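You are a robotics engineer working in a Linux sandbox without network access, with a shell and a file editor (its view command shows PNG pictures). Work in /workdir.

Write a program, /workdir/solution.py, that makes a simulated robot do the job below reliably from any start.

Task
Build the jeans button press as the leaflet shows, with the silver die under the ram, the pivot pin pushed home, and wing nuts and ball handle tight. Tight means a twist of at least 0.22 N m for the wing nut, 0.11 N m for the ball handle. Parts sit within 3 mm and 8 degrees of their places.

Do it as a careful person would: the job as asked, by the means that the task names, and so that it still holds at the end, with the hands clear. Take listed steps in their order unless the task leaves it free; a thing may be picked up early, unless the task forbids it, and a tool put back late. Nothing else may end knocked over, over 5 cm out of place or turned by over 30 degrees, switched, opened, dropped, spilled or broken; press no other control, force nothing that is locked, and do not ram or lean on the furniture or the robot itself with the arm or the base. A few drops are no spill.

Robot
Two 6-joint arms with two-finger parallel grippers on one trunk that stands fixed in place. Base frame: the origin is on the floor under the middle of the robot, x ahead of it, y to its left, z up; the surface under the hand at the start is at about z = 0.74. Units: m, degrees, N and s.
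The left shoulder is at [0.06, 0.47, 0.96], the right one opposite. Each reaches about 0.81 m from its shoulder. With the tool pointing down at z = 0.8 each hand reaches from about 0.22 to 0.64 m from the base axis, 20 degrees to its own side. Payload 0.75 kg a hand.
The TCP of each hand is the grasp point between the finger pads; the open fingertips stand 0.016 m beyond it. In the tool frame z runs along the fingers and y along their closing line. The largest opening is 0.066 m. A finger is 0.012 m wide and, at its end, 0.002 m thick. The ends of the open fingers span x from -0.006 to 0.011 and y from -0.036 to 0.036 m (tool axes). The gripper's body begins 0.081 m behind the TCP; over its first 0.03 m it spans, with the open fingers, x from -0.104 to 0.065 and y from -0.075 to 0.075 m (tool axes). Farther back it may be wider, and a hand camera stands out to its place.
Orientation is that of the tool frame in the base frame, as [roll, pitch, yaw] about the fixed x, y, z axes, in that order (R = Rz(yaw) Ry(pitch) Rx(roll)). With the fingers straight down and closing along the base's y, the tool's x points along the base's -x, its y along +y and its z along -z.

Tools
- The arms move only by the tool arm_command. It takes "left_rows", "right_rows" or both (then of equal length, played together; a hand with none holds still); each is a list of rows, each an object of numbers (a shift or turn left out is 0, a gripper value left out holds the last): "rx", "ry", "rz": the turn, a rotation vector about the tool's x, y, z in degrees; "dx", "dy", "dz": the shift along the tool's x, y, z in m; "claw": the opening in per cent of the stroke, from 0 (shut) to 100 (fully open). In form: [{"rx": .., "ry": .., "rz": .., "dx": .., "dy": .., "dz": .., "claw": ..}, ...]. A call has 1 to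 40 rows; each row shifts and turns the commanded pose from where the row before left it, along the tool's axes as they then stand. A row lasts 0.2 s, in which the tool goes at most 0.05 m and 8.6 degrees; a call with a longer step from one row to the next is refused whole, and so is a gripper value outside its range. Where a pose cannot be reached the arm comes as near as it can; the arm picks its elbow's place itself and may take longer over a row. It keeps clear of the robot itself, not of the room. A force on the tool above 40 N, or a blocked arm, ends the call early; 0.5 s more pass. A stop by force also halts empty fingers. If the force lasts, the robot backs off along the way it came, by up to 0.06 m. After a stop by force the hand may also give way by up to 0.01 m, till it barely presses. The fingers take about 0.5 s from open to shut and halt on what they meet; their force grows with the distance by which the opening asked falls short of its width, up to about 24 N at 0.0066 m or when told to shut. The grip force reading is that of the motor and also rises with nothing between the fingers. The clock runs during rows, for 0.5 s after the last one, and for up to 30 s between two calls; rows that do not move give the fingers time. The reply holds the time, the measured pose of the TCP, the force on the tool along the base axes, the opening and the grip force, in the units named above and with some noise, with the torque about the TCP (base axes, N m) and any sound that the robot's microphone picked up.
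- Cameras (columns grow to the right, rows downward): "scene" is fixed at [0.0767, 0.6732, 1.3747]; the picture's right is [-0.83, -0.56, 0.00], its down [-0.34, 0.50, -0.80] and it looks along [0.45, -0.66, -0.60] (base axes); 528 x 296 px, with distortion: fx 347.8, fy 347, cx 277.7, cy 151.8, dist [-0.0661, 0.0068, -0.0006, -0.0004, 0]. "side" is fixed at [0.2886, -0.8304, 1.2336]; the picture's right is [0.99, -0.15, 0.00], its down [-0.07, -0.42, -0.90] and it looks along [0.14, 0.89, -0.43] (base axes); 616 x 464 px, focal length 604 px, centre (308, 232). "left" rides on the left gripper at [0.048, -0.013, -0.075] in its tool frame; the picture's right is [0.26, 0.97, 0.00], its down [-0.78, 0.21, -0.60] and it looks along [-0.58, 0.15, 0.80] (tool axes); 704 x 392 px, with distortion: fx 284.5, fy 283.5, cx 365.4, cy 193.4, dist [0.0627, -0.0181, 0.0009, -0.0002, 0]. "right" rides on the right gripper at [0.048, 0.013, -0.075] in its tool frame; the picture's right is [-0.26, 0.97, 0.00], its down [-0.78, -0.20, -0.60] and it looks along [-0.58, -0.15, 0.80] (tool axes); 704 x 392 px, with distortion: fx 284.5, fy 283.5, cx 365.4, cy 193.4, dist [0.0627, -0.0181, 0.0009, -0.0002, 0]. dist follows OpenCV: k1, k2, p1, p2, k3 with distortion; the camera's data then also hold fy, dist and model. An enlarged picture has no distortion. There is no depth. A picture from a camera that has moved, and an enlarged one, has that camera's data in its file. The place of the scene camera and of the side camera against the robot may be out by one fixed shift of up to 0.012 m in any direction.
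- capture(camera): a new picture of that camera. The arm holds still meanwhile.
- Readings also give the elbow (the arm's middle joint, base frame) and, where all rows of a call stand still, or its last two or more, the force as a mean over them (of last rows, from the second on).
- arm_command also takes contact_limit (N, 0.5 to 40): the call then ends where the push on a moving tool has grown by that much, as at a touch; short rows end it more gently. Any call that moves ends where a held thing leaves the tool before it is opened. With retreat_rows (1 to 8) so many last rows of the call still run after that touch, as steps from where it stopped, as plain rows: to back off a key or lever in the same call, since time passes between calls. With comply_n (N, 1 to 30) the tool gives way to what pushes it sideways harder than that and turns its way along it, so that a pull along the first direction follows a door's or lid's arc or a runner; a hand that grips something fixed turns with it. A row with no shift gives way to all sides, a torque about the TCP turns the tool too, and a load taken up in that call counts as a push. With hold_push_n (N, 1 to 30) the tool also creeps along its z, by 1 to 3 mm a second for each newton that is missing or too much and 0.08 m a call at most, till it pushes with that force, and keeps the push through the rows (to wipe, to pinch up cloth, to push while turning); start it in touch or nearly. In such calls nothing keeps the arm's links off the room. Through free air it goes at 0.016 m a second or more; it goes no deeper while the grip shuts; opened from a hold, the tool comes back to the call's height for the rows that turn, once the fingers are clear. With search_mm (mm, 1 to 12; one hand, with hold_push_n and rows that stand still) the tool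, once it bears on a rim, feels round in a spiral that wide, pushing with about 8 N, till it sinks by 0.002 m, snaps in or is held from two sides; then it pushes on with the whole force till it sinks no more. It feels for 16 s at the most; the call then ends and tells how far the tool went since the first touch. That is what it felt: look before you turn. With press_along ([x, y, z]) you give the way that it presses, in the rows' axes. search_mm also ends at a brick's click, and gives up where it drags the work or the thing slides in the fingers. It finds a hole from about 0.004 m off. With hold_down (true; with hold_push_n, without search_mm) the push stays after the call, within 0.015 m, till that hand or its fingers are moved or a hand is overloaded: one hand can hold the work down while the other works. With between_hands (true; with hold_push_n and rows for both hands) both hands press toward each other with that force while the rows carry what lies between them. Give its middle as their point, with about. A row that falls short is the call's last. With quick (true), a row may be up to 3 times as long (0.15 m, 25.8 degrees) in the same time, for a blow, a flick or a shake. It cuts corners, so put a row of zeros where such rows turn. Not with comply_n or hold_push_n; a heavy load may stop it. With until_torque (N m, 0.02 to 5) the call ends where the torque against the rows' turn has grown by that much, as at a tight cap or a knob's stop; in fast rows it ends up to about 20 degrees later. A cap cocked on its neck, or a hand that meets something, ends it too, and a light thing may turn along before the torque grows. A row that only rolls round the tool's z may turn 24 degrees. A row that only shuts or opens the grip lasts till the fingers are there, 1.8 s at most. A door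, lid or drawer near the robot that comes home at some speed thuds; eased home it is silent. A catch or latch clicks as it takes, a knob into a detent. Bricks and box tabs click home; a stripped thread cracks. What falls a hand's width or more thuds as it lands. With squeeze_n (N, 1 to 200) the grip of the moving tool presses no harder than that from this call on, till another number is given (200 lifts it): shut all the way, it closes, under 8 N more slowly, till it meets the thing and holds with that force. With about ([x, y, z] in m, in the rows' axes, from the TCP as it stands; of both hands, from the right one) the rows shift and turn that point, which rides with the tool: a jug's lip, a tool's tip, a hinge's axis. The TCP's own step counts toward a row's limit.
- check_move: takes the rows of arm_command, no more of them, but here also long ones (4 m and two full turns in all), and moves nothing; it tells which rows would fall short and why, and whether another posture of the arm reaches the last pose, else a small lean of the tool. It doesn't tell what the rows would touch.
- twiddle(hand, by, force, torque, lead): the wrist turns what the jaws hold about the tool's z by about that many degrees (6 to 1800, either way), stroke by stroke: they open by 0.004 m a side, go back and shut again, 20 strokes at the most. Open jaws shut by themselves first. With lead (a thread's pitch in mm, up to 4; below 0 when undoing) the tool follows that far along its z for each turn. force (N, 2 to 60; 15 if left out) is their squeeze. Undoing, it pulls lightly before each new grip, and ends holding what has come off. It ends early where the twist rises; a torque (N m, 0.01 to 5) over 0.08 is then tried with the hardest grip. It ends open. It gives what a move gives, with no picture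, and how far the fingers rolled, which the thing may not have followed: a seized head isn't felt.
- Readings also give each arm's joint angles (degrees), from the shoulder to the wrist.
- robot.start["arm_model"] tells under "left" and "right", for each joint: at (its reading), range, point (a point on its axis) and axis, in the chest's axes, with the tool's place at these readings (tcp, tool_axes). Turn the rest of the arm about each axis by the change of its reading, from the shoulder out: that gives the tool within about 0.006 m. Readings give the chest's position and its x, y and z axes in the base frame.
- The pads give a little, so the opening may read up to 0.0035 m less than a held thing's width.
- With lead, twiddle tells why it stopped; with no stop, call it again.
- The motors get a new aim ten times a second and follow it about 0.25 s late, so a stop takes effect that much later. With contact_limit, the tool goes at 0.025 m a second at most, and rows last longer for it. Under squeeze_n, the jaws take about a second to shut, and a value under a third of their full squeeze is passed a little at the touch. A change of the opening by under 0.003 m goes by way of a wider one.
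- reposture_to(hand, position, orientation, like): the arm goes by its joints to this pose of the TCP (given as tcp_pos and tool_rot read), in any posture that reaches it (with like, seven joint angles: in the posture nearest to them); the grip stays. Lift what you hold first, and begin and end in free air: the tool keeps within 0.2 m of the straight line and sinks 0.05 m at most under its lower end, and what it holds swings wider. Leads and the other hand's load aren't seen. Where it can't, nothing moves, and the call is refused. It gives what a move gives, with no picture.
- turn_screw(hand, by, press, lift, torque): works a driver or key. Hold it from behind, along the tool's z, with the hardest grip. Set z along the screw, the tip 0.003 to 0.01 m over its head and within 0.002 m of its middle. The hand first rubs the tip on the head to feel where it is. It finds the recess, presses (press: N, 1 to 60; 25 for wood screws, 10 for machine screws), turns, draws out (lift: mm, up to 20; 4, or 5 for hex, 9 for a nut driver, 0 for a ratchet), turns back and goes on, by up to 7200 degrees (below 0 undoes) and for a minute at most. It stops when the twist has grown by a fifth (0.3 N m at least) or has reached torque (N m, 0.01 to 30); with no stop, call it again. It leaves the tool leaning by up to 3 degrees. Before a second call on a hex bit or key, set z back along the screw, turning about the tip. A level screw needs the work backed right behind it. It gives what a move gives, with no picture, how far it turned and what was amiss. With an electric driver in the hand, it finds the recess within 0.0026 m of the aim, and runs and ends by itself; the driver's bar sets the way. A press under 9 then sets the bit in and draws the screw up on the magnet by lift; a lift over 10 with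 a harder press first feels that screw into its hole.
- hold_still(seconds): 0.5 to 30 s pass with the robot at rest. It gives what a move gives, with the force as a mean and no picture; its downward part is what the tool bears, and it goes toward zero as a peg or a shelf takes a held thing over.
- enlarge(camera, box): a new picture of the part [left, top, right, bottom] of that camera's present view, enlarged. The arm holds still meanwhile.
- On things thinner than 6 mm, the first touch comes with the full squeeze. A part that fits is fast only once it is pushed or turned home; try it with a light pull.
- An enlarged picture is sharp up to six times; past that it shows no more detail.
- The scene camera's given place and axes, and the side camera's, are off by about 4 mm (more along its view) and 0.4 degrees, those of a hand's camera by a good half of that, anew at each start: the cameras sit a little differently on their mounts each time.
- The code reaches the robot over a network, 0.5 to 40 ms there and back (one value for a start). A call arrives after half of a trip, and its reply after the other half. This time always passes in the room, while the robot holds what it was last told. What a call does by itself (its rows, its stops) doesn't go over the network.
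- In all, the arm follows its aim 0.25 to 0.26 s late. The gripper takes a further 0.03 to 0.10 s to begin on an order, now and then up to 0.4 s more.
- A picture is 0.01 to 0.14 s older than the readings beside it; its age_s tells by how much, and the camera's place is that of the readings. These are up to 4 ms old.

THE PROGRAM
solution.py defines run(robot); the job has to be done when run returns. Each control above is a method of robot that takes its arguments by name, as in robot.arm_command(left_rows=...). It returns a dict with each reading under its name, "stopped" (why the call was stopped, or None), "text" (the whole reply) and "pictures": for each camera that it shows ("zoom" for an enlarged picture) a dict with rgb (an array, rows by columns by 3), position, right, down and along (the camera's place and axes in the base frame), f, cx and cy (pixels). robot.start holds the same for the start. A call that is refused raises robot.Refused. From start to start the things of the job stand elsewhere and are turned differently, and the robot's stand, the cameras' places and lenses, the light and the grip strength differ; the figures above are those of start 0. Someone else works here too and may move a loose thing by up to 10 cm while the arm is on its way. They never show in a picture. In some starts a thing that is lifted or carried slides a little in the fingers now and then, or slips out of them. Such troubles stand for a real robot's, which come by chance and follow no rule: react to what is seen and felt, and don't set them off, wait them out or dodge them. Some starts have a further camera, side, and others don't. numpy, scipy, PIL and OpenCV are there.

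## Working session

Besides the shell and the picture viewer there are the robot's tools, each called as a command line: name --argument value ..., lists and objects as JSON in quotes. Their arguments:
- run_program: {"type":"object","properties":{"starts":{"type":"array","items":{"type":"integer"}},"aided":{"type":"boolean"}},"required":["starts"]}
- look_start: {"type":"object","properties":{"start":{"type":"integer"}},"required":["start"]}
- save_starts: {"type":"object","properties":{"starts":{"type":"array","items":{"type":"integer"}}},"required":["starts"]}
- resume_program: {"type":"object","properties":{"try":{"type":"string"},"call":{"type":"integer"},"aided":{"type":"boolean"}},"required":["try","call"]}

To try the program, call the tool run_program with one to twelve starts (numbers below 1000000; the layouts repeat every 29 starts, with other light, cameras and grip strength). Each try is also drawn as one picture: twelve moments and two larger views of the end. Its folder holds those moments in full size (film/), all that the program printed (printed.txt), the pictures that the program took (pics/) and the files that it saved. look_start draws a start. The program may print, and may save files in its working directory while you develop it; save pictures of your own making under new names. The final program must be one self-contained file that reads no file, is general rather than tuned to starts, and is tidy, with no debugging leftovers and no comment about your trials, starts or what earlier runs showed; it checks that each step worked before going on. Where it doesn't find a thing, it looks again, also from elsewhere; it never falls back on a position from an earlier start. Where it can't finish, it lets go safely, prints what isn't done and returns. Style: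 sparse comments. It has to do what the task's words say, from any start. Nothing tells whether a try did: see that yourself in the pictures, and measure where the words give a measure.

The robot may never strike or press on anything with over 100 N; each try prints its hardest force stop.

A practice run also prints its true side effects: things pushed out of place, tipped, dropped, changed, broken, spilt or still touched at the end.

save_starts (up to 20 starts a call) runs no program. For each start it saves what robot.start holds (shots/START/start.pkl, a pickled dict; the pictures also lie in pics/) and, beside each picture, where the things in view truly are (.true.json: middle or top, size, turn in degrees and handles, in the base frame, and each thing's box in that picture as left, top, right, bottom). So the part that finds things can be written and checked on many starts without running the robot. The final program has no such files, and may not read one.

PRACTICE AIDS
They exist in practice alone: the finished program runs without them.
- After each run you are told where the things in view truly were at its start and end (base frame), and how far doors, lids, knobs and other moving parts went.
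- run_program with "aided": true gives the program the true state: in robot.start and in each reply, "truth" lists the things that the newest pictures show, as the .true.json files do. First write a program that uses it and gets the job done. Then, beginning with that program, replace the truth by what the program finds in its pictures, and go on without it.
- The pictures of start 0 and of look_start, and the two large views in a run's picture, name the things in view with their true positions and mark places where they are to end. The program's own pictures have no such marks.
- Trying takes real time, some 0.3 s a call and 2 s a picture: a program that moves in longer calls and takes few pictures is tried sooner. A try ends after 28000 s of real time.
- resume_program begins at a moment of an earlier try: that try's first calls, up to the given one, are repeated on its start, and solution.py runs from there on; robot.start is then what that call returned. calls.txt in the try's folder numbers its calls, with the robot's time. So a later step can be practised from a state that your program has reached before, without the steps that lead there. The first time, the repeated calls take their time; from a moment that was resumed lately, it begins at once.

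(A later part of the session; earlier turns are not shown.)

```bash
cd /workdir && cat src/plan.py
```

```text
class Hold:
    """One way to have a part in the fingers; G is the part's pose in the tool's frame."""

    def __init__(self, arm, kind, grip, pitch, flip):
        centre, axis, width, depth, self.price = grip
        y = unit(axis)
        z = rot(y * pitch) @ ((0, 1, 0) if y[2] else -UP)
        R = np.column_stack([np.cross(y * flip, z), y * flip, z])
        self.G = inv(pose(R, (centre - R @ (3.2, 0, 16.5 - depth)) / 1000))
        self.arm, self.kind, self.grip, self.pitch, self.flip = arm, kind, grip, pitch, flip
        self.centre, self.width = np.divide(centre, 1000), width / 1000
        self.corners = np.vstack([fingers(round(width) + 6).corners, palm(-arm.sign).corners])

    def resembles(self, other):
        return (self.arm, self.grip, self.flip) == (other.arm, other.grip, other.flip) and abs(self.pitch - other.pitch) < 15 * DEG

    def fits(self):
        own, shut = apply(self.G, SHAPES[self.kind].skin), fingers(round(self.width * 1000) + 3)
        return min(shape.gap(own + (0, 0, back)).min() for shape in (shut, palm(-self.arm.sign)) for back in (0, 0.01, 0.025)) > 0

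    def entry(self):
        """How far back the fingers are clear of the part."""
        own = apply(self.G, SHAPES[self.kind].skin)
        return max(0.04, 0.028 - own[np.abs(own[:, :2]).max(1) < 0.04, 2].min())


def holds(arm, kind):
    pitches = range(-170 if kind in ('frame', 'lever') else 0, 181, 10)
    return [Hold(arm, kind, grip, pitch * DEG, flip) for grip in GRIPS[kind] for pitch in pitches for flip in (1, -1)]


def strain(arm, T, near=None):
    """How awkward one pose or many are for fine work; about 1 near a limit."""
    q, stretch, spare = arm.solve(T, near)
    bend, rise = np.abs(q[..., 4]), T[..., 2, 2]
    cost = ((np.maximum(np.maximum(stretch - 0.54, 0.27 - stretch), 0) / 0.045) ** 2 + (np.maximum(30 * DEG - bend, 0) / (18 * DEG)) ** 2
            + (np.maximum(14 * DEG - spare, 0) / (10 * DEG)) ** 2 + 0.5 * (1 + rise) + 0.05 * q[..., 3] ** 2)
    return np.where((bend < 5 * DEG) | (spare < 1 * DEG) | (stretch > 0.595) | (stretch < 0.16) | (rise > 0.2), np.inf, cost)


class Stance:
    """The arm with a hold on a part that lies at P: it comes along its fingers and leaves by rise, or the other way round."""

    def __init__(self, hold, P, rise, slack):
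        self.hold, self.P, self.rise, self.opening = hold, P, rise, hold.width + 2 * slack
        self.T = P @ inv(hold.G)
        self.entry, self.lifted = shifted(self.T, -self.T[:3, 2] * hold.entry), shifted(self.T, rise)
        self.q = hold.arm.solve(self.T)[0]
        self.q_entry, self.q_lifted = (hold.arm.ik(T, self.q) for T in (self.entry, self.lifted))
        self.q_over = self.q_lifted
        if hold.kind == 'frame' and self.q_lifted is not None:
            self.q_lifted = hold.arm.turned_to(self.q[:3] - (0, 0, rise[2] / Chain.FORE), self.T[:3, :3], self.q)
            self.q_over = hold.arm.solve(shifted(self.T, 0.6 * rise), self.q)[0] - np.radians([0, 3, 0, 0, 0, 0])

    def widen(self, P):
        """Opens the fingers so far that they pass a part that lies askew at P; False if they cannot."""
        own = apply(inv(self.T) @ P, SHAPES[self.hold.kind].skin)
        while self.opening < STROKE - 0.002:
            if min(fingers(round(self.opening * 1000)).gap(own + (0, 0, back)).min() for back in (0, 0.008, 0.02)) > 0.003:
                return True
            self.opening += 0.003
        return False

    def price(self, space):
        """What narrow gaps and an awkward way in or out cost."""
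        hold = self.hold
        if not hold.fits or any(q is None or np.abs(q - self.q).max() > 0.8 for q in (self.q_entry, self.q_lifted, self.q_over)):
            return math.inf
        gap = space.forearm(self.q)
        for T, opening in ((self.T, self.opening), (self.T, hold.width), (self.entry, self.opening),
                           (between(self.T, self.entry, 0.4), self.opening), (self.lifted, hold.width)):
            gap = min(gap, space.gap(T, opening))
            if gap < 0.0003:
                return math.inf
        toil = max(hold.arm.toil(self.q, (hold.kind, hold.G)) - 0.92, 0)
        return 1.5 * (max(0.006 - gap, 0) / 0.005) ** 2 + 0.3 * min(float(strain(hold.arm, self.lifted, self.q)), 10) + 4 * toil


class Station:
    """A place where a part is picked up or put down: the poses that will do, and the cost of each hold on each."""

    def __init__(self, P, rise, spins, slack, price=0.0, seat=None):
        self.P, self.rise, self.slack, self.price, self.seat = P, np.asarray(rise, float), slack, price, seat
        self.poses = [P @ pose(rot_z(2 * math.pi * k / spins)) for k in range(spins)]
        self.prices, self.plain = [0.0] * spins, spins
        self.stances = {}

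    def loosen(self, askew=False):
        """Adds grips that are a little high; with askew also those that turn the lever as the fingers shut."""
        for height in (0.0015, 0.003):
            self.poses += [shifted(P, UP * height) for P in self.poses[:self.plain]]
            self.prices += [0.8 + 500 * height] * self.plain
        centre = apply(self.P, np.divide(GRIPS['lever'][0][0], 1000))
        for yaw, roll, height in itertools.product((0, -15, 15, -25, 25, -35, 35, -45, 45) * askew, (0, -8, 8, -16, 16, -24, 24), (0, 2)):
            P = turned(turned(self.P, centre, self.P[:3, 0] * roll * DEG), centre, UP * yaw * DEG)
            self.poses.append(shifted(P, UP * (height + abs(roll) / 10) / 1000))
            self.prices.append(1 + (yaw / 25) ** 2 + (roll / 14) ** 2 + height)
        return self

    def rate(self, grips, spaces):
        self.spaces, self.costs = spaces, []
        for arm, group in itertools.groupby(grips, lambda hold: hold.arm):
            group = list(group)
            T = np.array(self.poses)[None] @ np.array([inv(hold.G) for hold in group])[:, None]
            cost = strain(arm, T) + np.array([hold.price for hold in group])[:, None] + self.prices
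            lowest = (T[..., 2, :3] @ np.array([hold.corners.T for hold in group])).min(-1) + T[..., 2, 3]
            cost[lowest < spaces[arm].scene.level(self.P[:3, 3])] = np.inf
            if self.seat:
                ray = T[..., :3, :3] @ unit((0, 0, 0.012) - arm.lens[:3, 3])
                cost += 0.8 * (1 - np.abs(ray @ unit(self.rise)))
            self.costs.append(cost)
        self.costs = np.vstack(self.costs)
        return self

    def check(self, grips, h):
        """Checks the cheapest pose for a hold against the room; returns its stance if that had been done before."""
        k, hold = int(self.costs[h].argmin()), grips[h]
        if (h, k) in self.stances:
            return self.stances[h, k]
        space = self.spaces[hold.arm]
        stance = self.stances[h, k] = Stance(hold, self.poses[k], self.rise, self.slack)
        if k >= 3 * self.plain and not (stance.widen(self.P) and space.gap_of(SHAPES[hold.kind], stance.P, False) > 0.004):
            self.costs[h, k] = math.inf
        else:
            self.costs[h, k] += stance.price(space)
        if self.seat and self.costs[h, k] < math.inf:
            self.costs[h, k] += self.seat(stance, space)
        return None


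def cheapest_chain(stations, grips, fewest, most):
    """The cost of the best way from the first station to the last in so many legs, and its first pick and put."""
    least = np.array([station.costs.min(1) for station in stations])
    prices, last = np.array([station.price for station in stations]), len(stations) - 1
    no_first_put, no_pick = np.zeros(least.shape), np.zeros(least.shape)

    @functools.lru_cache(None)
    def linked(source, goal, h):
        hold, ends = grips[h], (stations[source].check(grips, h).q_lifted, stations[goal].check(grips, h).q_over)
        return hold.kind != 'frame' or stations[source].spaces[hold.arm].carry(*ends, hold, hold.G) is not None

    while True:
        spent, layers = np.r_[0, np.full(last, np.inf)], []
        for legs in range(1, most + 1):
            picked = spent[:, None] + least + no_pick
            put = picked.min(0) + least + prices[:, None] + (no_first_put if legs == 1 else 0)
            layers.append((put[last].min() if legs >= fewest else math.inf, picked.argmin(0), put.argmin(1)))
            spent = np.r_[np.inf, put[1:last].min(1), np.inf]
        count = int(np.argmin([layer[0] for layer in layers]))
        if layers[count][0] == math.inf:
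            return math.inf, None, None
        chain, k = [], last
        for _, source, hold in layers[count::-1]:
            chain.insert(0, (source[hold[k]], k, hold[k]))
            k = chain[0][0]
        ends = [(last, chain[-1][2])] + [(k, h) for *both, h in chain for k in both]
        unchecked = next(((k, h) for k, h in ends if stations[k].check(grips, h) is None), None)
        if unchecked:
            least[unchecked] = stations[unchecked[0]].costs[unchecked[1]].min()
            continue
        source, goal, h = next((leg for leg in chain[::-1] if not linked(*leg)), (None,) * 3)
        if source is None:
            return (layers[count][0], *(stations[k].check(grips, chain[0][2]) for k in chain[0][:2]))
        (no_pick[source] if source else no_first_put[goal])[h] = math.inf


def free_stations(scene, kind, space):
    """Stations on free parts of the board at which a part can be put down to be gripped anew."""
    shape, found = SHAPES[kind], []
    taken = cKDTree(space.points[:, :2])
    for way, price in PAUSES[kind]:
        count = 1 if way == (0, 0) and kind not in SPINS else 18
        for yaw in np.arange(count) * 2 * math.pi / count:
            P = scene.board.T @ lying(kind, way, yaw)
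            foot = apply(P, shape.skin)[:, :2]
            foot = foot[np.unique(np.round(foot / 0.008), axis=0, return_index=True)[1]]
            for xs, ys in itertools.product(*CELLS):
                places = np.array(list(itertools.product(xs, ys))) / 100
                room = np.minimum(taken.query(foot + places[:, None], distance_upper_bound=0.05)[0].min(1), 0.05)
                room[np.any(np.abs(foot + places[:, None] - scene.board.T[:2, 3]) > (0.205, 0.335), (1, 2))] = 0
                if room.max() > 0.014:
                    station = Station(shifted(P, (*places[room.argmax()], 0)), UP * LIFT, SPINS.get(kind, 12 if count > 1 else 24),
                                      0.005, 2.5 + price + 0.012 / room.max())
                    found.append(station.loosen() if price > 2 else station)
    return found


def plan_transfer(scene, arms, part, goal, coming=None):
    """The first pick and put on a part's way to the goal station, and whether that put is the last.

    With coming, the points of what is yet to be built: the move that gets the part out from behind it, or None if it can stay.
    """
    points = scene.points(part)
    now = {arm: Space(scene, arm, points) for arm in arms}
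    later = now if coming is None else {arm: Space(scene, arm, np.vstack([points, coming])) for arm in arms}
    grips = [hold for arm in arms for hold in holds(arm, part.kind)]
    for hold in grips:
        hold.price += 1.2 * sum(hold.resembles(other) for other in part.failed)

    def start(spaces):
        return Station(part.T, UP * LIFT, SPINS.get(part.kind, 24), 0.005).loosen(part.kind == 'lever').rate(grips, spaces)

    first = start(later)
    cost, pick, put = cheapest_chain([first, goal.rate(grips, later)], grips, 1, 1)
    if cost > 5.5:
        pauses = [station.rate(grips, later) for station in free_stations(scene, part.kind, later[arms[0]])]
        cost, pick, put = cheapest_chain([first] + pauses + [goal], grips, 1, 3)
        if coming is not None:
            sooner, pick, put = cheapest_chain([start(now)] + pauses + [goal], grips, 2, 3)
            note('stage?', part.kind, cost, sooner)
            if sooner < cost - 0.2:
                return pick, put, False
    if coming is not None:
        return None
    if pick is None:
        raise Setback('no way to grip the ' + part.kind)
    note('plan', part.kind, pick.hold.arm.side, pick.hold.grip[:2], round(pick.hold.pitch / DEG), pick.hold.flip, cost, put in goal.stances.values())
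    return pick, put, put in goal.stances.values()


def plan_put(scene, part, arm):
    """A stance at which a held part can be put down out of the way."""
    spaces, hold = {arm: Space(scene, arm, scene.points(part))}, arm.hold
    stations = [station.rate([hold], spaces) for station in free_stations(scene, part.kind, spaces[arm])]
    while True:
        station = min(stations, key=lambda station: station.costs.min() + station.price, default=None)
        if station is None or station.costs.min() == math.inf:
            raise Setback('no place to put the %s down' % part.kind)
        stance = station.check([hold], 0)
        if stance and (not arm.heavy or spaces[arm].carry(arm.q, stance.q_over, hold, arm.held[1])):
            return stance
        if stance:
            station.costs.flat[station.costs.argmin()] = math.inf


ARC = 6 * DEG
SLACK = 0.012
# The openings at which the fingers drive the wings and pass them, and how far the wings then lag behind the tool.
DRIVING, PASSING, LAG = 0.021, 0.043, 52 * DEG


def arc(space, T, q, S, opening, steps, margin=0.003):
    """Joint waypoints that take the tool from T clockwise round the z axis of S as far as there is room."""
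    path = []
    for k in range(1, steps + 1):
        U = turned(T, S[:3, 3], -S[:3, 2] * k * ARC)
        before, q = q, space.arm.ik(U, q, 0.59, 5 * DEG)
        if q is None or np.abs(q - before).max() > 0.4 or abs(q[4]) < 14 * DEG or min(space.gap(U, opening), space.forearm(q)) < margin:
            break
        path.append(q)
    return path


class Orbit:
    """An arc round the ball's axis along which an arm can turn it with one hold: from the spin high down to low."""

    def __init__(self, hold, high, path, price):
        self.hold, self.arm, self.path, self.price = hold, hold.arm, path, price
        self.high, self.low = high, high - ARC * (len(path) - 1)

    @property
    def twist(self):
        """The torque about the vertical: the mean of two ways to reckon it."""
        return (self.arm.torque[2] - self.arm.twist / self.arm.told[2, 2]) / 2

    def pose(self, S, spin):
        return S @ pose(rot_z(spin)) @ inv(self.hold.G)

    def joints(self, S, spin):
        return self.arm.solve(self.pose(S, spin), self.path[int(np.clip((self.high - spin) / ARC, 0, len(self.path) - 1))])[0]

    def way(self, S, start, end, skew=np.zeros(3)):
        """Joint waypoints between two spins; over the whole arc the axis shifts by skew."""
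        return [self.joints(shifted(S, skew * (self.high - spin) / (self.high - self.low)), spin)
                for spin in np.linspace(start, end, 2 + int(abs(end - start) / ARC))[1:]]


def above(spaces, S):
    return [Space(space.scene, space.arm, space.points[space.points[:, 2] > S[2, 3] + 0.009]) for space in spaces]


def orbits(spaces, S):
    found = []
    for space, pitch, flip in itertools.product(above(spaces, S), (0, 6, 12, 18, 24, 30, 37, 45, 55), (1, -1)):
        hold = Hold(space.arm, 'ball', GRIPS['ball'][0], pitch * DEG, flip)
        poses = np.array([S @ pose(rot_z(-k * ARC)) @ inv(hold.G) for k in range(60)])
        cost, (q, stretch, spare) = strain(space.arm, poses), space.arm.solve(poses)
        _, far, left = space.arm.solve(poses @ pose(None, (0, 0, -0.035)))
        cost[(stretch > 0.587) | (far > 0.594) | (np.minimum(spare, left) < 4 * DEG)] = np.inf
        cost += [c < 4 and 4 * max(1.4 - 200 * min(space.gap(T, hold.width + SLACK), space.forearm(j)), 0) ** 2 for c, T, j in zip(cost, poses, q)]
        for limit in (1.5, 4):
            linked = (np.abs(q - np.roll(q, -1, 0)).max(1) < 0.3) & (cost < limit) & np.roll(cost < limit, -1)
            for first in np.flatnonzero(linked & ~np.roll(linked, 1)):
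                k = (first + np.arange(min(np.argmin(np.roll(linked, -first)), 50) + 1)) % 60
                if len(k) > 4:
                    found.append(Orbit(hold, -first * ARC, q[k], cost[k].mean() + 0.3 * cost[k].max() + 0.03 * max(pitch - 24, 0)))
    if not found:
        raise Setback('no way to turn the ball')
    return found


class Fork:
    """The parted fingers as a fork that drives a nut by its wings: the tool leans clear of the frame and rolls about its own axis."""

    HEIGHT, OPENING = 0.011, PASSING

    def __init__(self, arm, tilt, yaw):
        self.arm, self.tilt, self.yaw = arm, tilt, yaw
        self.lean = rot(rot_z(yaw)[:, 1] * tilt)
        self.high = self.low = self.price = None

    @property
    def twist(self):
        return self.arm.twist * math.cos(self.tilt)

    @property
    def spin(self):
        x = self.lean.T @ self.arm.tool[:3, 0]
        return self.low - 1 + (math.atan2(x[1], x[0]) - self.low + 1) % (2 * math.pi)

    def tips(self, opening):
        """How high the fingertips are in the mean, for the lower one to stay above the washer."""
        return max(0.0045, (opening / 2 + 0.003) * math.sin(self.tilt))

    def point(self, opening):
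        """The point of the tool that lies on the nut's axis."""
        return TIP - (0, 0, (self.HEIGHT - self.tips(opening)) / math.cos(self.tilt))

    def pose(self, S, spin, opening):
        R = self.lean @ rot_z(spin) * (1, -1, -1)
        return pose(R, S[:3, 3] + UP * self.HEIGHT - R @ self.point(opening))

    def joints(self, S, spin, opening=DRIVING):
        roll = self.arm.solve(self.pose(S, spin, opening), self.arm.q)[0][5]
        return self.arm.reaching(self.point(opening), S[:3, 3] + UP * self.HEIGHT, roll)

    def way(self, S, start, end, opening):
        return [self.joints(S, spin, opening) for spin in np.linspace(start, end, 2 + int(abs(end - start) / (22 * DEG)))]

    def wings(self, S):
        """The highest spin of the wings behind which the fingers can still close in."""
        return self.high + 42 * DEG - (self.high + 42 * DEG - heading(S)) % math.pi

    def awkwardness(self, poses, shunned):
        cost = np.max([strain(self.arm, poses @ pose(None, (0, 0, -back))) * share for back, share in ((0, 1), (0.035, 0.5))], 0)
        return cost + (self.tilt / (17 * DEG)) ** 2 + 2 * sum(
            type(other) is type(self) and other.arm is self.arm and angle_between(self.lean, other.lean) < 0.15 for other in shunned)

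    def narrowness(self, space, poses, q):
        return np.array([5 * max(1 - min(space.gap(T, self.OPENING), space.forearm(j)) / 0.0065, 0) ** 2 for T, j in zip(poses, q)])


class Wrench(Fork):
    """The fingers shut on the nut's hub, where the wings cannot slip past them; good for a short stroke from the spin high."""

    HEIGHT, OPENING = 0.006, 0.028

    def __init__(self, arm, tilt, yaw, high):
        super().__init__(arm, tilt, yaw)
        self.high, self.low = high, high - 80 * DEG

    def tips(self, opening):
        across, along = np.abs(self.lean @ rot_z(self.high))[2, :2]
        return 0.005 * across + max(0.0025, 0.009 * along + 0.001, (opening / 2 + 0.002) * along - 0.001)


def plan_fork(spaces, S, shunned):
    """The best fork with room for strokes of half a turn."""
    options, spins = [], -np.arange(36) * 10 * DEG
    for space, tilt, yaw in itertools.product(above(spaces, S), range(6, 40, 3), range(0, 360, 15)):
        fork = Fork(space.arm, tilt * DEG, yaw * DEG)
        poses = np.array([fork.pose(S, spin, PASSING) for spin in spins])
        cost = fork.awkwardness(poses, shunned)
        options.append((cost.min(), cost, fork, space, poses))
    best, windows = None, (np.arange(36)[:, None] + np.arange(24)) % 36
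    for least, cost, fork, space, poses in sorted(options, key=lambda option: option[0]):
        if least >= (best.price if best else math.inf):
            break
        q = space.arm.solve(poses)[0]
        cost += fork.narrowness(space, poses, q)
        prices = np.where(np.abs(np.diff(q[windows], axis=1)).max((1, 2)) < 0.4, cost[windows].max(1), np.inf)
        first = prices.argmin()
        fork.high, fork.low, fork.price = spins[first], spins[first] - 230 * DEG, prices[first]
        if fork.price < (best.price if best else least + 7):
            best = fork
    if best is None:
        raise Setback('no way to turn the wing nut')
    return best


def plan_wrench(spaces, S, shunned):
    """The best wrench for a nut whose wings stand as in S."""
    options, best = [], None
    for space, tilt, yaw, half in itertools.product(above(spaces, S), range(3, 34, 3), range(0, 360, 15), (0, math.pi)):
        wrench = Wrench(space.arm, tilt * DEG, yaw * DEG, heading(S) + half - 20 * DEG)
        poses = np.array([wrench.pose(S, spin, wrench.OPENING) for spin in np.linspace(wrench.high, wrench.low + 15 * DEG, 5)])
        cost = wrench.awkwardness(poses, shunned) + (poses[0, 2, 1] / 0.3) ** 2 + 0.3 * space.arm.parked
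        options.append((cost.max(), cost, wrench, space, poses))
    for least, cost, wrench, space, poses in sorted(options, key=lambda option: option[0]):
        if least >= (best.price if best else math.inf):
            break
        q = space.arm.solve(poses)[0]
        narrow = wrench.narrowness(space, poses, q)
        wrench.price = np.max(cost + narrow)
        if narrow.max() < 5 and np.abs(np.diff(q, axis=0)).max() < 0.5 and wrench.price < (best.price if best else math.inf):
            best = wrench
    if best is None:
        raise Setback('no way to tighten the wing nut')
    return best


def plan_pin(spaces, frame, pinch, short):
    """An arm, its pose in the frame's axes when it has got the pin home, and the joint angles from which it sets out.

    Its fingers span the pin's head and the far cheek beside the pin's tip, or without pinch stand shut behind the head.
    """
    options = []
    for space, pitch, flip in itertools.product(spaces, range(-90, 91, 10), (1, -1)):
        out = rot_y(pitch * DEG) @ UP
        y = unit(5 * out + (0, 46, 0)) * flip if pinch else np.cross(out, (0, flip, 0))
        z = -unit(out - y * (out @ y))
        R = np.column_stack([np.cross(y, z), y, z])
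        tip = (28, -9.5, 158.2) + 3.5 * out if pinch else (28, -40.5, 158.2) - 4 * out
        local = pose(R, tip / 1000 - R @ TIP)
        T = frame @ local
        first = shifted(T, -frame[:3, 1] * (short / 2 if pinch else short + 0.005))
        q = space.arm.ik(shifted(first, -T[:3, 2] * 0.04), space.arm.solve(T)[0])
        if q is not None and min(space.gap(first, STROKE * pinch), space.gap(T, STROKE * pinch), space.forearm(q)) > 0.001:
            options.append((float(strain(space.arm, T)) + (pitch / 90) ** 2, space.arm, local, q))
    if min([math.inf] + [option[0] for option in options]) == math.inf:
        raise Setback('no way to push the pin')
    return min(options, key=lambda option: option[0])[1:]
```

```bash
cd /workdir && cat src/arm.py
```

```text
MASS = {'frame': (0.55, (0.009, 0, 0.055)), 'ram': (0.1, (0, 0, 0.05)), 'lever': (0.12, (0.01, 0, 0.01))}
TIP = np.array([0.0032, 0, 0.0165])


class Setback(Exception):
    """A step did not work and has to be taken up again."""


class Halted(Setback):
    """A move was ended early by the robot."""


class Parted(Halted):
    """A move was ended because the fingers came away from something that they only touched."""


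def weights(across, tilt, way=UP, along=None, twist=None):
    """Weights for a shift and a turn that matter from so many mm and degrees on, across and along a way."""
    A, W = np.outer(way, way), np.zeros((6, 6))
    W[:3, :3] = ((np.eye(3) - A) / across + A / (along or across)) * 1000
    W[3:, 3:] = ((np.eye(3) - np.outer(UP, UP)) / tilt + np.outer(UP, UP) / (twist or tilt)) / DEG
    return W


class Arm:
    """One arm: its calibration against the board, and moves that allow for the joints' friction.

    The world's frame is the board's: its top is at BOARD_Z and its grid lines lie at multiples of GRID.
    """

    STICK = np.radians([0.2, 0.28, 0.35, 0.45, 0.35, 0.45])
    SPREAD = np.r_[np.full(6, 1.6 * DEG), np.full(3, 0.5 * DEG), np.full(3, 0.003), 0.1, 0.1, 0.005, 0.5 * DEG, 0.5 * DEG]

    def __init__(self, robot, side):
        self.robot, self.side = robot, side
        self.sign = 1 if side == 'left' else -1
        start = robot.start
        self.chain = Chain(np.round(np.add(start['arm_model'][side]['point'][1], start['chest position']), 3))
        self.take(start)
        self.aim = self.told
        self.lens = inv(self.told) @ View(start['pictures'][side]).told
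        self.bias = np.zeros(6)
        self.adopt(np.zeros(17))
        self.sightings, self.tip, self.grey = [], TIP, np.full(3, 110.0)
        self.learnt = np.zeros((2, 6))
        self.held = self.hold = self.stance = None
        self.in_step = self.parked = False

    def take(self, reply):
        side = self.side
        self.told = pose(Rotation.from_euler('xyz', reply[side + '_tool_rot'], degrees=True).as_matrix(), reply[side + '_tcp_pos'])
        q = np.radians(np.delete(reply[side + '_joint angles'], 2)) * [-self.sign, 1, 1, -self.sign, 1, -self.sign]
        T, axes, points = self.chain.frames(q)
        J = np.vstack([np.cross(axes, T[:3, 3] - points).T * 14, axes.T, np.eye(6)])
        miss = np.r_[(self.told[:3, 3] - T[:3, 3]) * 14, rotvec(self.told[:3, :3] @ T[:3, :3].T), np.zeros(6)]
        self.q = q + np.linalg.lstsq(J, miss, rcond=None)[0]
        self.width = reply[side + '_gripper_width']
        self.torque = np.array(reply[side + '_ft_torque'])

    def adopt(self, errors):
        """Takes these errors of the joints' zeros, the camera's turn and shift, and the arm's own shift and tilt."""
        self.errors = errors
        self.mount = pose(rot(errors[6:9]), errors[9:12])
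        self.stand = shifted(turned(np.eye(4), self.chain.shoulder, np.r_[errors[15:], 0]), errors[12:15])

    def fk(self, q):
        return self.stand @ self.chain.fk(q + self.errors[:6])

    def solve(self, T, near=None):
        """Joint readings for one pose or many, the stretch of the arm, and how far the joints are from their limits."""
        q, stretch = self.chain.solve(inv(self.stand) @ T, near)
        q = q - self.errors[:6]
        return q, stretch, np.minimum(q - Chain.LOW, Chain.HIGH - q).min(-1)

    def ik(self, T, near=None, reach=0.6, margin=0.0):
        q, stretch, spare = self.solve(T, near)
        return q if 0.15 < stretch < reach and spare > margin else None

    @property
    def heavy(self):
        return bool(self.held) and self.held[0].kind == 'frame'

    @property
    def twist(self):
        """The torque with which the tool rolls clockwise about its own axis."""
        return -self.torque @ self.told[:3, 2]

    @property
    def tool(self):
        return self.fk(self.q)

    def camera(self, q, told):
        return self.fk(q) @ self.mount @ inv(self.chain.fk(q)) @ nudge(told, -self.bias)

    def eye(self, tool):
        return tool @ self.mount @ self.lens

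    def facing(self, point, distance, yaw, slant, spin=0.0):
        """The tool's pose at which its camera sees the point above the fingers, looking toward yaw."""
        ray = rot_z(yaw) @ [math.sin(slant), 0, -math.cos(slant)]
        right = rot(ray * spin) @ rot_z(yaw)[:, 1]
        R = np.column_stack([right, np.cross(ray, right), ray]) @ rot([-0.38, 0, 0])
        return pose(R, point - ray * distance) @ inv(self.eye(np.eye(4)))

    def _seen(self, picture):
        view = View(picture)
        view.arm, view.q = self, self.q
        view.fingers = fingers(round(self.width * 1000))
        return self.locate(view)

    def locate(self, view):
        view.T = self.camera(view.q, view.told)
        view.tool = view.T @ inv(self.eye(np.eye(4)))
        view.blockers, view.grey = [(view.fingers, view.tool, 0.0005)], self.grey
        return view

    def look(self):
        return self._seen(self.robot.capture(camera=self.side)['pictures'][self.side])

    def outlook(self, tool):
        """The view that the camera would have from this pose of the tool."""
        view = View(self.robot.start['pictures'][self.side])
        view.T = self.eye(tool)
        return view

    def zoom(self, points, border=0.008):
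        """An enlarged picture of these points, or None if they are out of view."""
        whole = self.outlook(self.tool)
        px = whole.project(points)
        if not whole.inside(px).any():
            return None
        size = np.array([whole.w, whole.h])
        rim = border * whole.f[0] / np.linalg.norm(np.mean(points, 0) - whole.T[:3, 3])
        low, high = np.maximum(px.min(0) - rim, 0), np.minimum(px.max(0) + rim, size)
        half = size / 2 * np.clip(np.max((high - low) / size), 1 / 5, 1)
        centre = np.clip((low + high) / 2, half, size - half)
        return self.enlarged([*(centre - half), *(centre + half)])

    def enlarged(self, box):
        return self._seen(self.robot.enlarge(camera=self.side, box=[float(v) for v in box])['pictures']['zoom'])

    def _misses(self, errors):
        """How far the fingertips and the camera's poses are from where these errors put them."""
        self.adopt(errors)
        misses = [np.r_[TIP - apply(self.mount, self.tip), 0, 0, 0]]
        for q, told, T, _ in self.sightings:
            C = self.camera(q, told)
            misses.append(np.r_[T[:3, 3] - C[:3, 3], rotvec(T[:3, :3] @ C[:3, :3].T)])
        return np.array(misses)

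    def _solve(self, rounds, blur=0.0):
        """Fits the arm's errors to the sightings; blur is the further doubt about their place along the board."""
        errors = self.errors
        slopes = (self._misses(errors)[..., None] - np.stack([self._misses(errors + d * 1e-5) for d in np.eye(len(errors))], -1)) * 1e5
        noises = [np.eye(6) * 0.00025 ** 2] + [noise + np.diag([blur ** 2] * 2 + [0] * 4) for *_, noise in self.sightings]
        for gate in rounds:
            H, pull = np.diag(self.SPREAD ** -2), -errors / self.SPREAD ** 2
            misses = self._misses(errors)
            misses[1:, :2] = (misses[1:, :2] + GRID / 2) % GRID - GRID / 2
            for miss, noise, J in zip(misses, noises, slopes):
                W = np.linalg.inv(noise)
                W = W / (1 + miss @ W @ miss / gate)
                H, pull = H + J.T @ W @ J, pull + J.T @ W @ miss
            errors = errors + np.linalg.solve(H, pull)
        self.adopt(errors)

    def shift(self, x, y):
        self.adopt(self.errors + np.r_[np.zeros(12), x, y, 0, 0, 0])

    def sight(self, view):
        """Notes where the board's grid puts the camera of this picture."""
        found = fit_grid(view, view.T)
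        if found is not None:
            noise = 6 * np.linalg.inv(found[1] + np.eye(6)) + np.diag([0.0003] * 3 + [0.06 * DEG] * 3) ** 2
            self.sightings.append((view.q, view.told, found[0], noise))
        return found is not None

    def calibrate(self, views):
        """Works out the arm's errors, up to whole squares, from pictures of the board made with open fingers."""
        self.gauge_lens(views)
        if sum(self.sight(view) for view in views) < 5:
            raise Setback('the board is not to be seen')
        self._solve((1e5, 1e3, 100, 30), blur=1.0)
        phases = np.exp(2j * np.pi / GRID * self._misses(self.errors)[1:, :2])
        self.shift(*np.angle(phases.sum(0)) * GRID / (2 * np.pi))
        self._solve((30, 30), blur=0.003)
        self._solve((100, 30, 30))
        self._solve((30, 30))
        self.grey = np.median(np.vstack([ground_colours(view) for view in views if not view.dist.any()]), 0)

    def gauge_lens(self, views):
        """Takes the camera's place on the hand, and the bias of its readings, from pictures made at rest."""
        due = [self.chain.fk(view.q) @ self.lens for view in views]
        A = np.vstack([np.hstack([T[:3, :3], np.eye(3)]) for T in due] + [0.3 * np.eye(6)])
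        misses = [np.column_stack([view.told[:3, 3] - T[:3, 3], rotvec(view.told[:3, :3] @ T[:3, :3].T)]) for view, T in zip(views, due)]
        x = np.linalg.lstsq(A, np.vstack(misses + [np.zeros((6, 2))]), rcond=None)[0]
        self.lens, self.bias = self.lens @ pose(rot(x[:3, 1]), x[:3, 0]), x[3:].T.ravel()
        mounted = [copy.copy(view) for view in views if not view.dist.any()]
        for view in mounted:
            view.T, view.blockers = self.lens, []
        self.tip = apply(fit_shape(mounted, fingers(66.5), np.eye(4), leeway(4, 0.4), 0.005, pivot=TIP)[0], TIP)

    def turned_to(self, limb, R, near):
        """The joint angles with this waist, shoulder and elbow at which the tool's axes are R, or None."""
        T = self.fk(np.r_[limb, 0, 0, 0])
        return self.ik(pose(R, T[:3, 3] + (R[:, 2] - T[:3, 2]) * Chain.HAND), near, 0.605)

    def toil(self, q, held):
        """The shoulder's load as a share of what it is sure to lift."""
        return -self.band(q, held)[0, 1] / (4.55 * DEG) + self.learnt[0, 1] / (4.55 * DEG)

    def band(self, q, held=None):
        """How far the aim must lead each joint to turn it backward and forward."""
        T, axes, points = self.chain.frames(q)
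        out = np.cross(axes[1], UP)
        elbow, wrist, tip = (np.array([points[2], points[3], T[:3, 3]]) - points[0]) @ out
        weight = 4.7 * elbow + 5.5 * (wrist - elbow) + 1.3 * (tip - wrist)
        sag = np.zeros(6)
        if held or self.held:
            kind, G = held or (self.held[0].kind, self.held[1])
            mass, centre = MASS.get(kind, (0.02, (0, 0, 0)))
            sag = np.sum(np.cross(apply(T @ G, centre) - points, UP * 9.8 * mass) * axes, 1)
        edges = np.radians([[-0.13, -weight, -0.55, 0, -0.25, -0.1], [0.13, 0.45 - 0.35 * weight, -0.05, 0, 0.05, 0.1]])
        return edges + sag / [[1e9, 74, 170, 32, 75, 15], [1e9, 210, 280, 32, 75, 15]] + self.learnt

    def order(self, aim):
        """Gives the motors these angles; for short ways only."""
        self.aim = self.chain.fk(aim)
        like = np.insert(np.degrees(aim) * [-self.sign, 1, 1, -self.sign, 1, -self.sign], 2, 0)
        try:
            self._call(self.robot.reposture_to, hand=self.side, position=self.aim[:3, 3].tolist(), like=like.tolist(),
                       orientation=Rotation.from_matrix(self.aim[:3, :3]).as_euler('xyz', degrees=True).tolist())
        except Parted:
            self.order(aim)
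        self.in_step = True

    def resync(self):
        self.order(self.q + self.band(self.q).mean(0))

    def _call(self, control, **arguments):
        try:
            reply = control(**arguments)
            self.take(reply)
            reason = reply['stopped']
        except self.robot.Refused as refusal:
            reason = 'refused: %s' % refusal
        if reason:
            self.aim, self.in_step = self.chain.fk(self.q + self.band(self.q).mean(0)), False
            raise (Parted if 'left the tool' in reason and not self.held else Halted)(reason)

    def _send(self, rows, **options):
        for first in range(0, len(rows), 40):
            self._call(self.robot.arm_command, **{self.side + '_rows': rows[first:first + 40]}, **options)

    def _rows_to(self, q, longest):
        start, goal, rows = self.aim, self.chain.fk(q), []
        count = 1 + int(max(np.linalg.norm(goal[:3, 3] - start[:3, 3]) / 0.048, angle_between(start, goal) / longest))
        for k in range(count):
            T = between(start, goal, (k + 1) / count)
            step = inv(self.aim) @ T
            rows.append(dict(zip(('dx', 'dy', 'dz', 'rx', 'ry', 'rz'), np.r_[step[:3, 3], np.degrees(rotvec(step[:3, :3]))].tolist())))
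            self.aim = T
        return rows

    def drive(self, path, pace=0.03, free=True, rest=False, opening=None, corners=False, **options):
        """Follows joint waypoints at pace m a row. In free air the friction is learnt; rest takes the strain off at the end."""
        if not self.in_step:
            self.resync()
        first = last = self.q
        way, rows, longest = np.full(6, 0.5), [], (25 if options.get('quick') else 8.4) * DEG
        if 'until_torque' in options:
            # The first row tells about which axis the torque is felt.
            rows, self.aim = [{'rz': 2.5}], self.aim @ pose(rot_z(2.5 * DEG))
        for goal in path:
            A, B = self.chain.fk(last), self.chain.fk(goal)
            turn = max(angle_between(A, B), np.abs(goal - last).max() * 0.7)
            count = 1 + int(max(np.linalg.norm(B[:3, 3] - A[:3, 3]) / pace, turn / min(0.9 * longest, pace * 5)))
            before, way = way, np.where(np.abs(goal - last) > 0.02 * DEG, goal > last, way)
            for k in range(0 if corners or before[1] == 0.5 else 1, count + 1):
                q = last + (goal - last) * k / count
                low, high = self.band(q)
                rows += self._rows_to(q + low + (high - low) * way, longest)
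            first, last = last, goal
        rows += [{}]
        if rest:
            rows += self._rows_to(last + (low + high) / 2, longest)
        if opening is not None:
            rows[0]['claw'] = min(100.0, 100 * opening / STROKE)
        try:
            self._send(rows, **options)
        except Parted:
            if 'until_torque' in options:
                raise
            nearest = int(np.argmin(np.abs(np.array(path) - self.q).max(1)))
            return self.drive(path[nearest:], pace, False, rest, opening, corners, **options)
        if free:
            self._learn(first, last, way, 0.3 if rest else 0.6)

    def _learn(self, first, goal, way, gain):
        T, axes, points = self.chain.frames(self.q)
        short = goal - self.q
        short[:3] = np.linalg.solve(np.cross(axes, T[:3, 3] - points)[:3].T, self.chain.fk(goal)[:3, 3] - T[:3, 3])
        short = np.clip(short, -0.8 * DEG, 0.8 * DEG)
        self.learnt[:, 3:] += 0.12 * short[3:] * (abs(goal[4]) > 0.4)
        for j in range(3):
            if way[j] != 0.5:
                self.learnt[int(way[j]), j] += short[j] * gain * (1 if abs(goal[j] - first[j]) > 0.2 * DEG else 0.5)

    def line(self, T, start=None, q=None):
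        """Joint waypoints of a straight way to T, or None."""
        start, q = (self.tool, self.q) if start is None else (start, q)
        count = 1 + int(max(np.linalg.norm(T[:3, 3] - start[:3, 3]) / 0.012, angle_between(start, T) / (6 * DEG)))
        path = []
        for k in range(count):
            before, q = q, self.ik(between(start, T, (k + 1) / count), q, 0.604, -1.5 * DEG)
            if q is None or np.abs(q - before).max() > 0.6:
                return None
            path.append(q)
        return path

    def slide(self, T, **options):
        path = self.line(T)
        if path is None:
            raise Halted('out of reach')
        self.drive(path, **options)

    def reaching(self, point, goal, roll):
        """Joint angles with this roll that bring a point of the tool to a nearby goal, mostly by the wrist and without the shoulder."""
        q, shares = np.r_[self.q[:5], roll], np.array([0.25, 0, 0.5, 1, 1, 0])
        for _ in range(3):
            T, axes, points = self.chain.frames(q)
            J = np.cross(axes, apply(T, point) - points).T * shares
            q = q + shares * (J.T @ np.linalg.solve(J @ J.T + 1e-4 * np.eye(3), goal - apply(self.fk(q), point)))
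        return q

    def levers(self, point, q=None):
        """How a point of the tool shifts and turns with each joint."""
        T, axes, points = self.chain.frames(self.q if q is None else q)
        return np.vstack([np.cross(axes, apply(T, point) - points).T, axes.T])

    def fitted(self, T, point, joints):
        """The joint angles that bring a point of the tool to its place in T by these joints alone; the tool may lean."""
        q, care = self.q.copy(), weights(0.2, 2, twist=0.2)
        for _ in range(5):
            A = (care @ self.levers(point, q))[:, joints]
            q[joints] += np.linalg.solve(A.T @ A + np.eye(len(joints)) / (15 * DEG) ** 2, A.T @ care @ np.r_[self.miss(T, point, q)])
        return q

    def ease(self, change, resting):
        """Shifts the joints' aims and gives them time to creep there, while one joint rests."""
        aim = self.chain.solve(self.aim, self.q)[0] + change
        aim[resting] = self.q[resting] + self.band(self.q)[:, resting].mean()
        self.order(aim)
        self._call(self.robot.hold_still, seconds=1)

    def step(self, change, free=True, keep=0.5):
        """Turns the joints a little; keep is the share of their last shortfall that is still pushed for."""
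        before, (low, high) = self.q, self.band(self.q)
        aim, sign = self.chain.solve(self.aim, before)[0], np.sign(change) * (np.abs(change) > 0.02 * DEG)
        edge = np.where(sign > 0, high, low)
        lead = change + keep * sign * np.maximum(sign * (aim - before - edge), 0)
        aim = np.where(sign == 0, aim, before + edge + lead)
        self.order(aim)
        left = (lead - self.q + before) * sign
        moved = (self.q - before) * sign > 0.4 * self.STICK
        gain = free * np.where(moved, 0.35, 0.3 * (left > self.STICK)) * np.abs(sign)
        self.learnt[(sign > 0).astype(int), np.arange(6)] += gain * sign * np.clip(left, -0.6 * DEG, 0.6 * DEG)

    def nudge(self, shift, turn, point, weights, free=True, keep=0.5):
        """Shifts and turns the tool a little about a point, with the joints whose sticking matters least."""
        A, wanted = weights @ self.levers(point), weights @ np.r_[shift, turn]
        lag = self.chain.solve(self.aim, self.q)[0] - self.q
        low, high = self.band(self.q)
        options = []
        for moving in itertools.product((0, 1), (0, 1), (0, 1), (0, 1), (0, 1), (1,)):
            B = A * moving
            change = np.linalg.solve(B.T @ B + np.eye(6) / (3 * DEG) ** 2, B.T @ wanted)
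            slack = np.maximum(np.where(change > 0, high - lag, lag - low), 0)
            doubt = (0.3 * self.STICK) ** 2 + (0.12 * slack) ** 2 + (self.heavy and change[1] < 0) * np.eye(6)[1]
            options.append((np.sum((B @ change - wanted) ** 2) + np.sum(B * B, 0) @ doubt, change))
        self.step(min(options[1:], key=lambda option: option[0])[1], free, keep)

    def miss(self, T, point, q=None):
        """The shift of a point of the tool, and the turn, that would bring it to T."""
        now = self.fk(self.q if q is None else q)
        return apply(T, point) - apply(now, point), rotvec(T[:3, :3] @ now[:3, :3].T)

    def settle(self, T, within=0.001, point=(0.003, 0, 0.012), tries=8):
        """Corrects till the given point of the tool is that near its place in T."""
        for _ in range(tries):
            shift, turn = self.miss(T, point)
            if np.linalg.norm(shift) < within:
                return True
            self.nudge(shift * min(1, 0.008 / np.linalg.norm(shift)), turn, point, weights(0.5, 0.8))
        return False

    def jaws(self, opening, squeeze=200):
        self._send([{'claw': min(100.0, 100 * opening / STROKE)}], squeeze_n=squeeze)
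```

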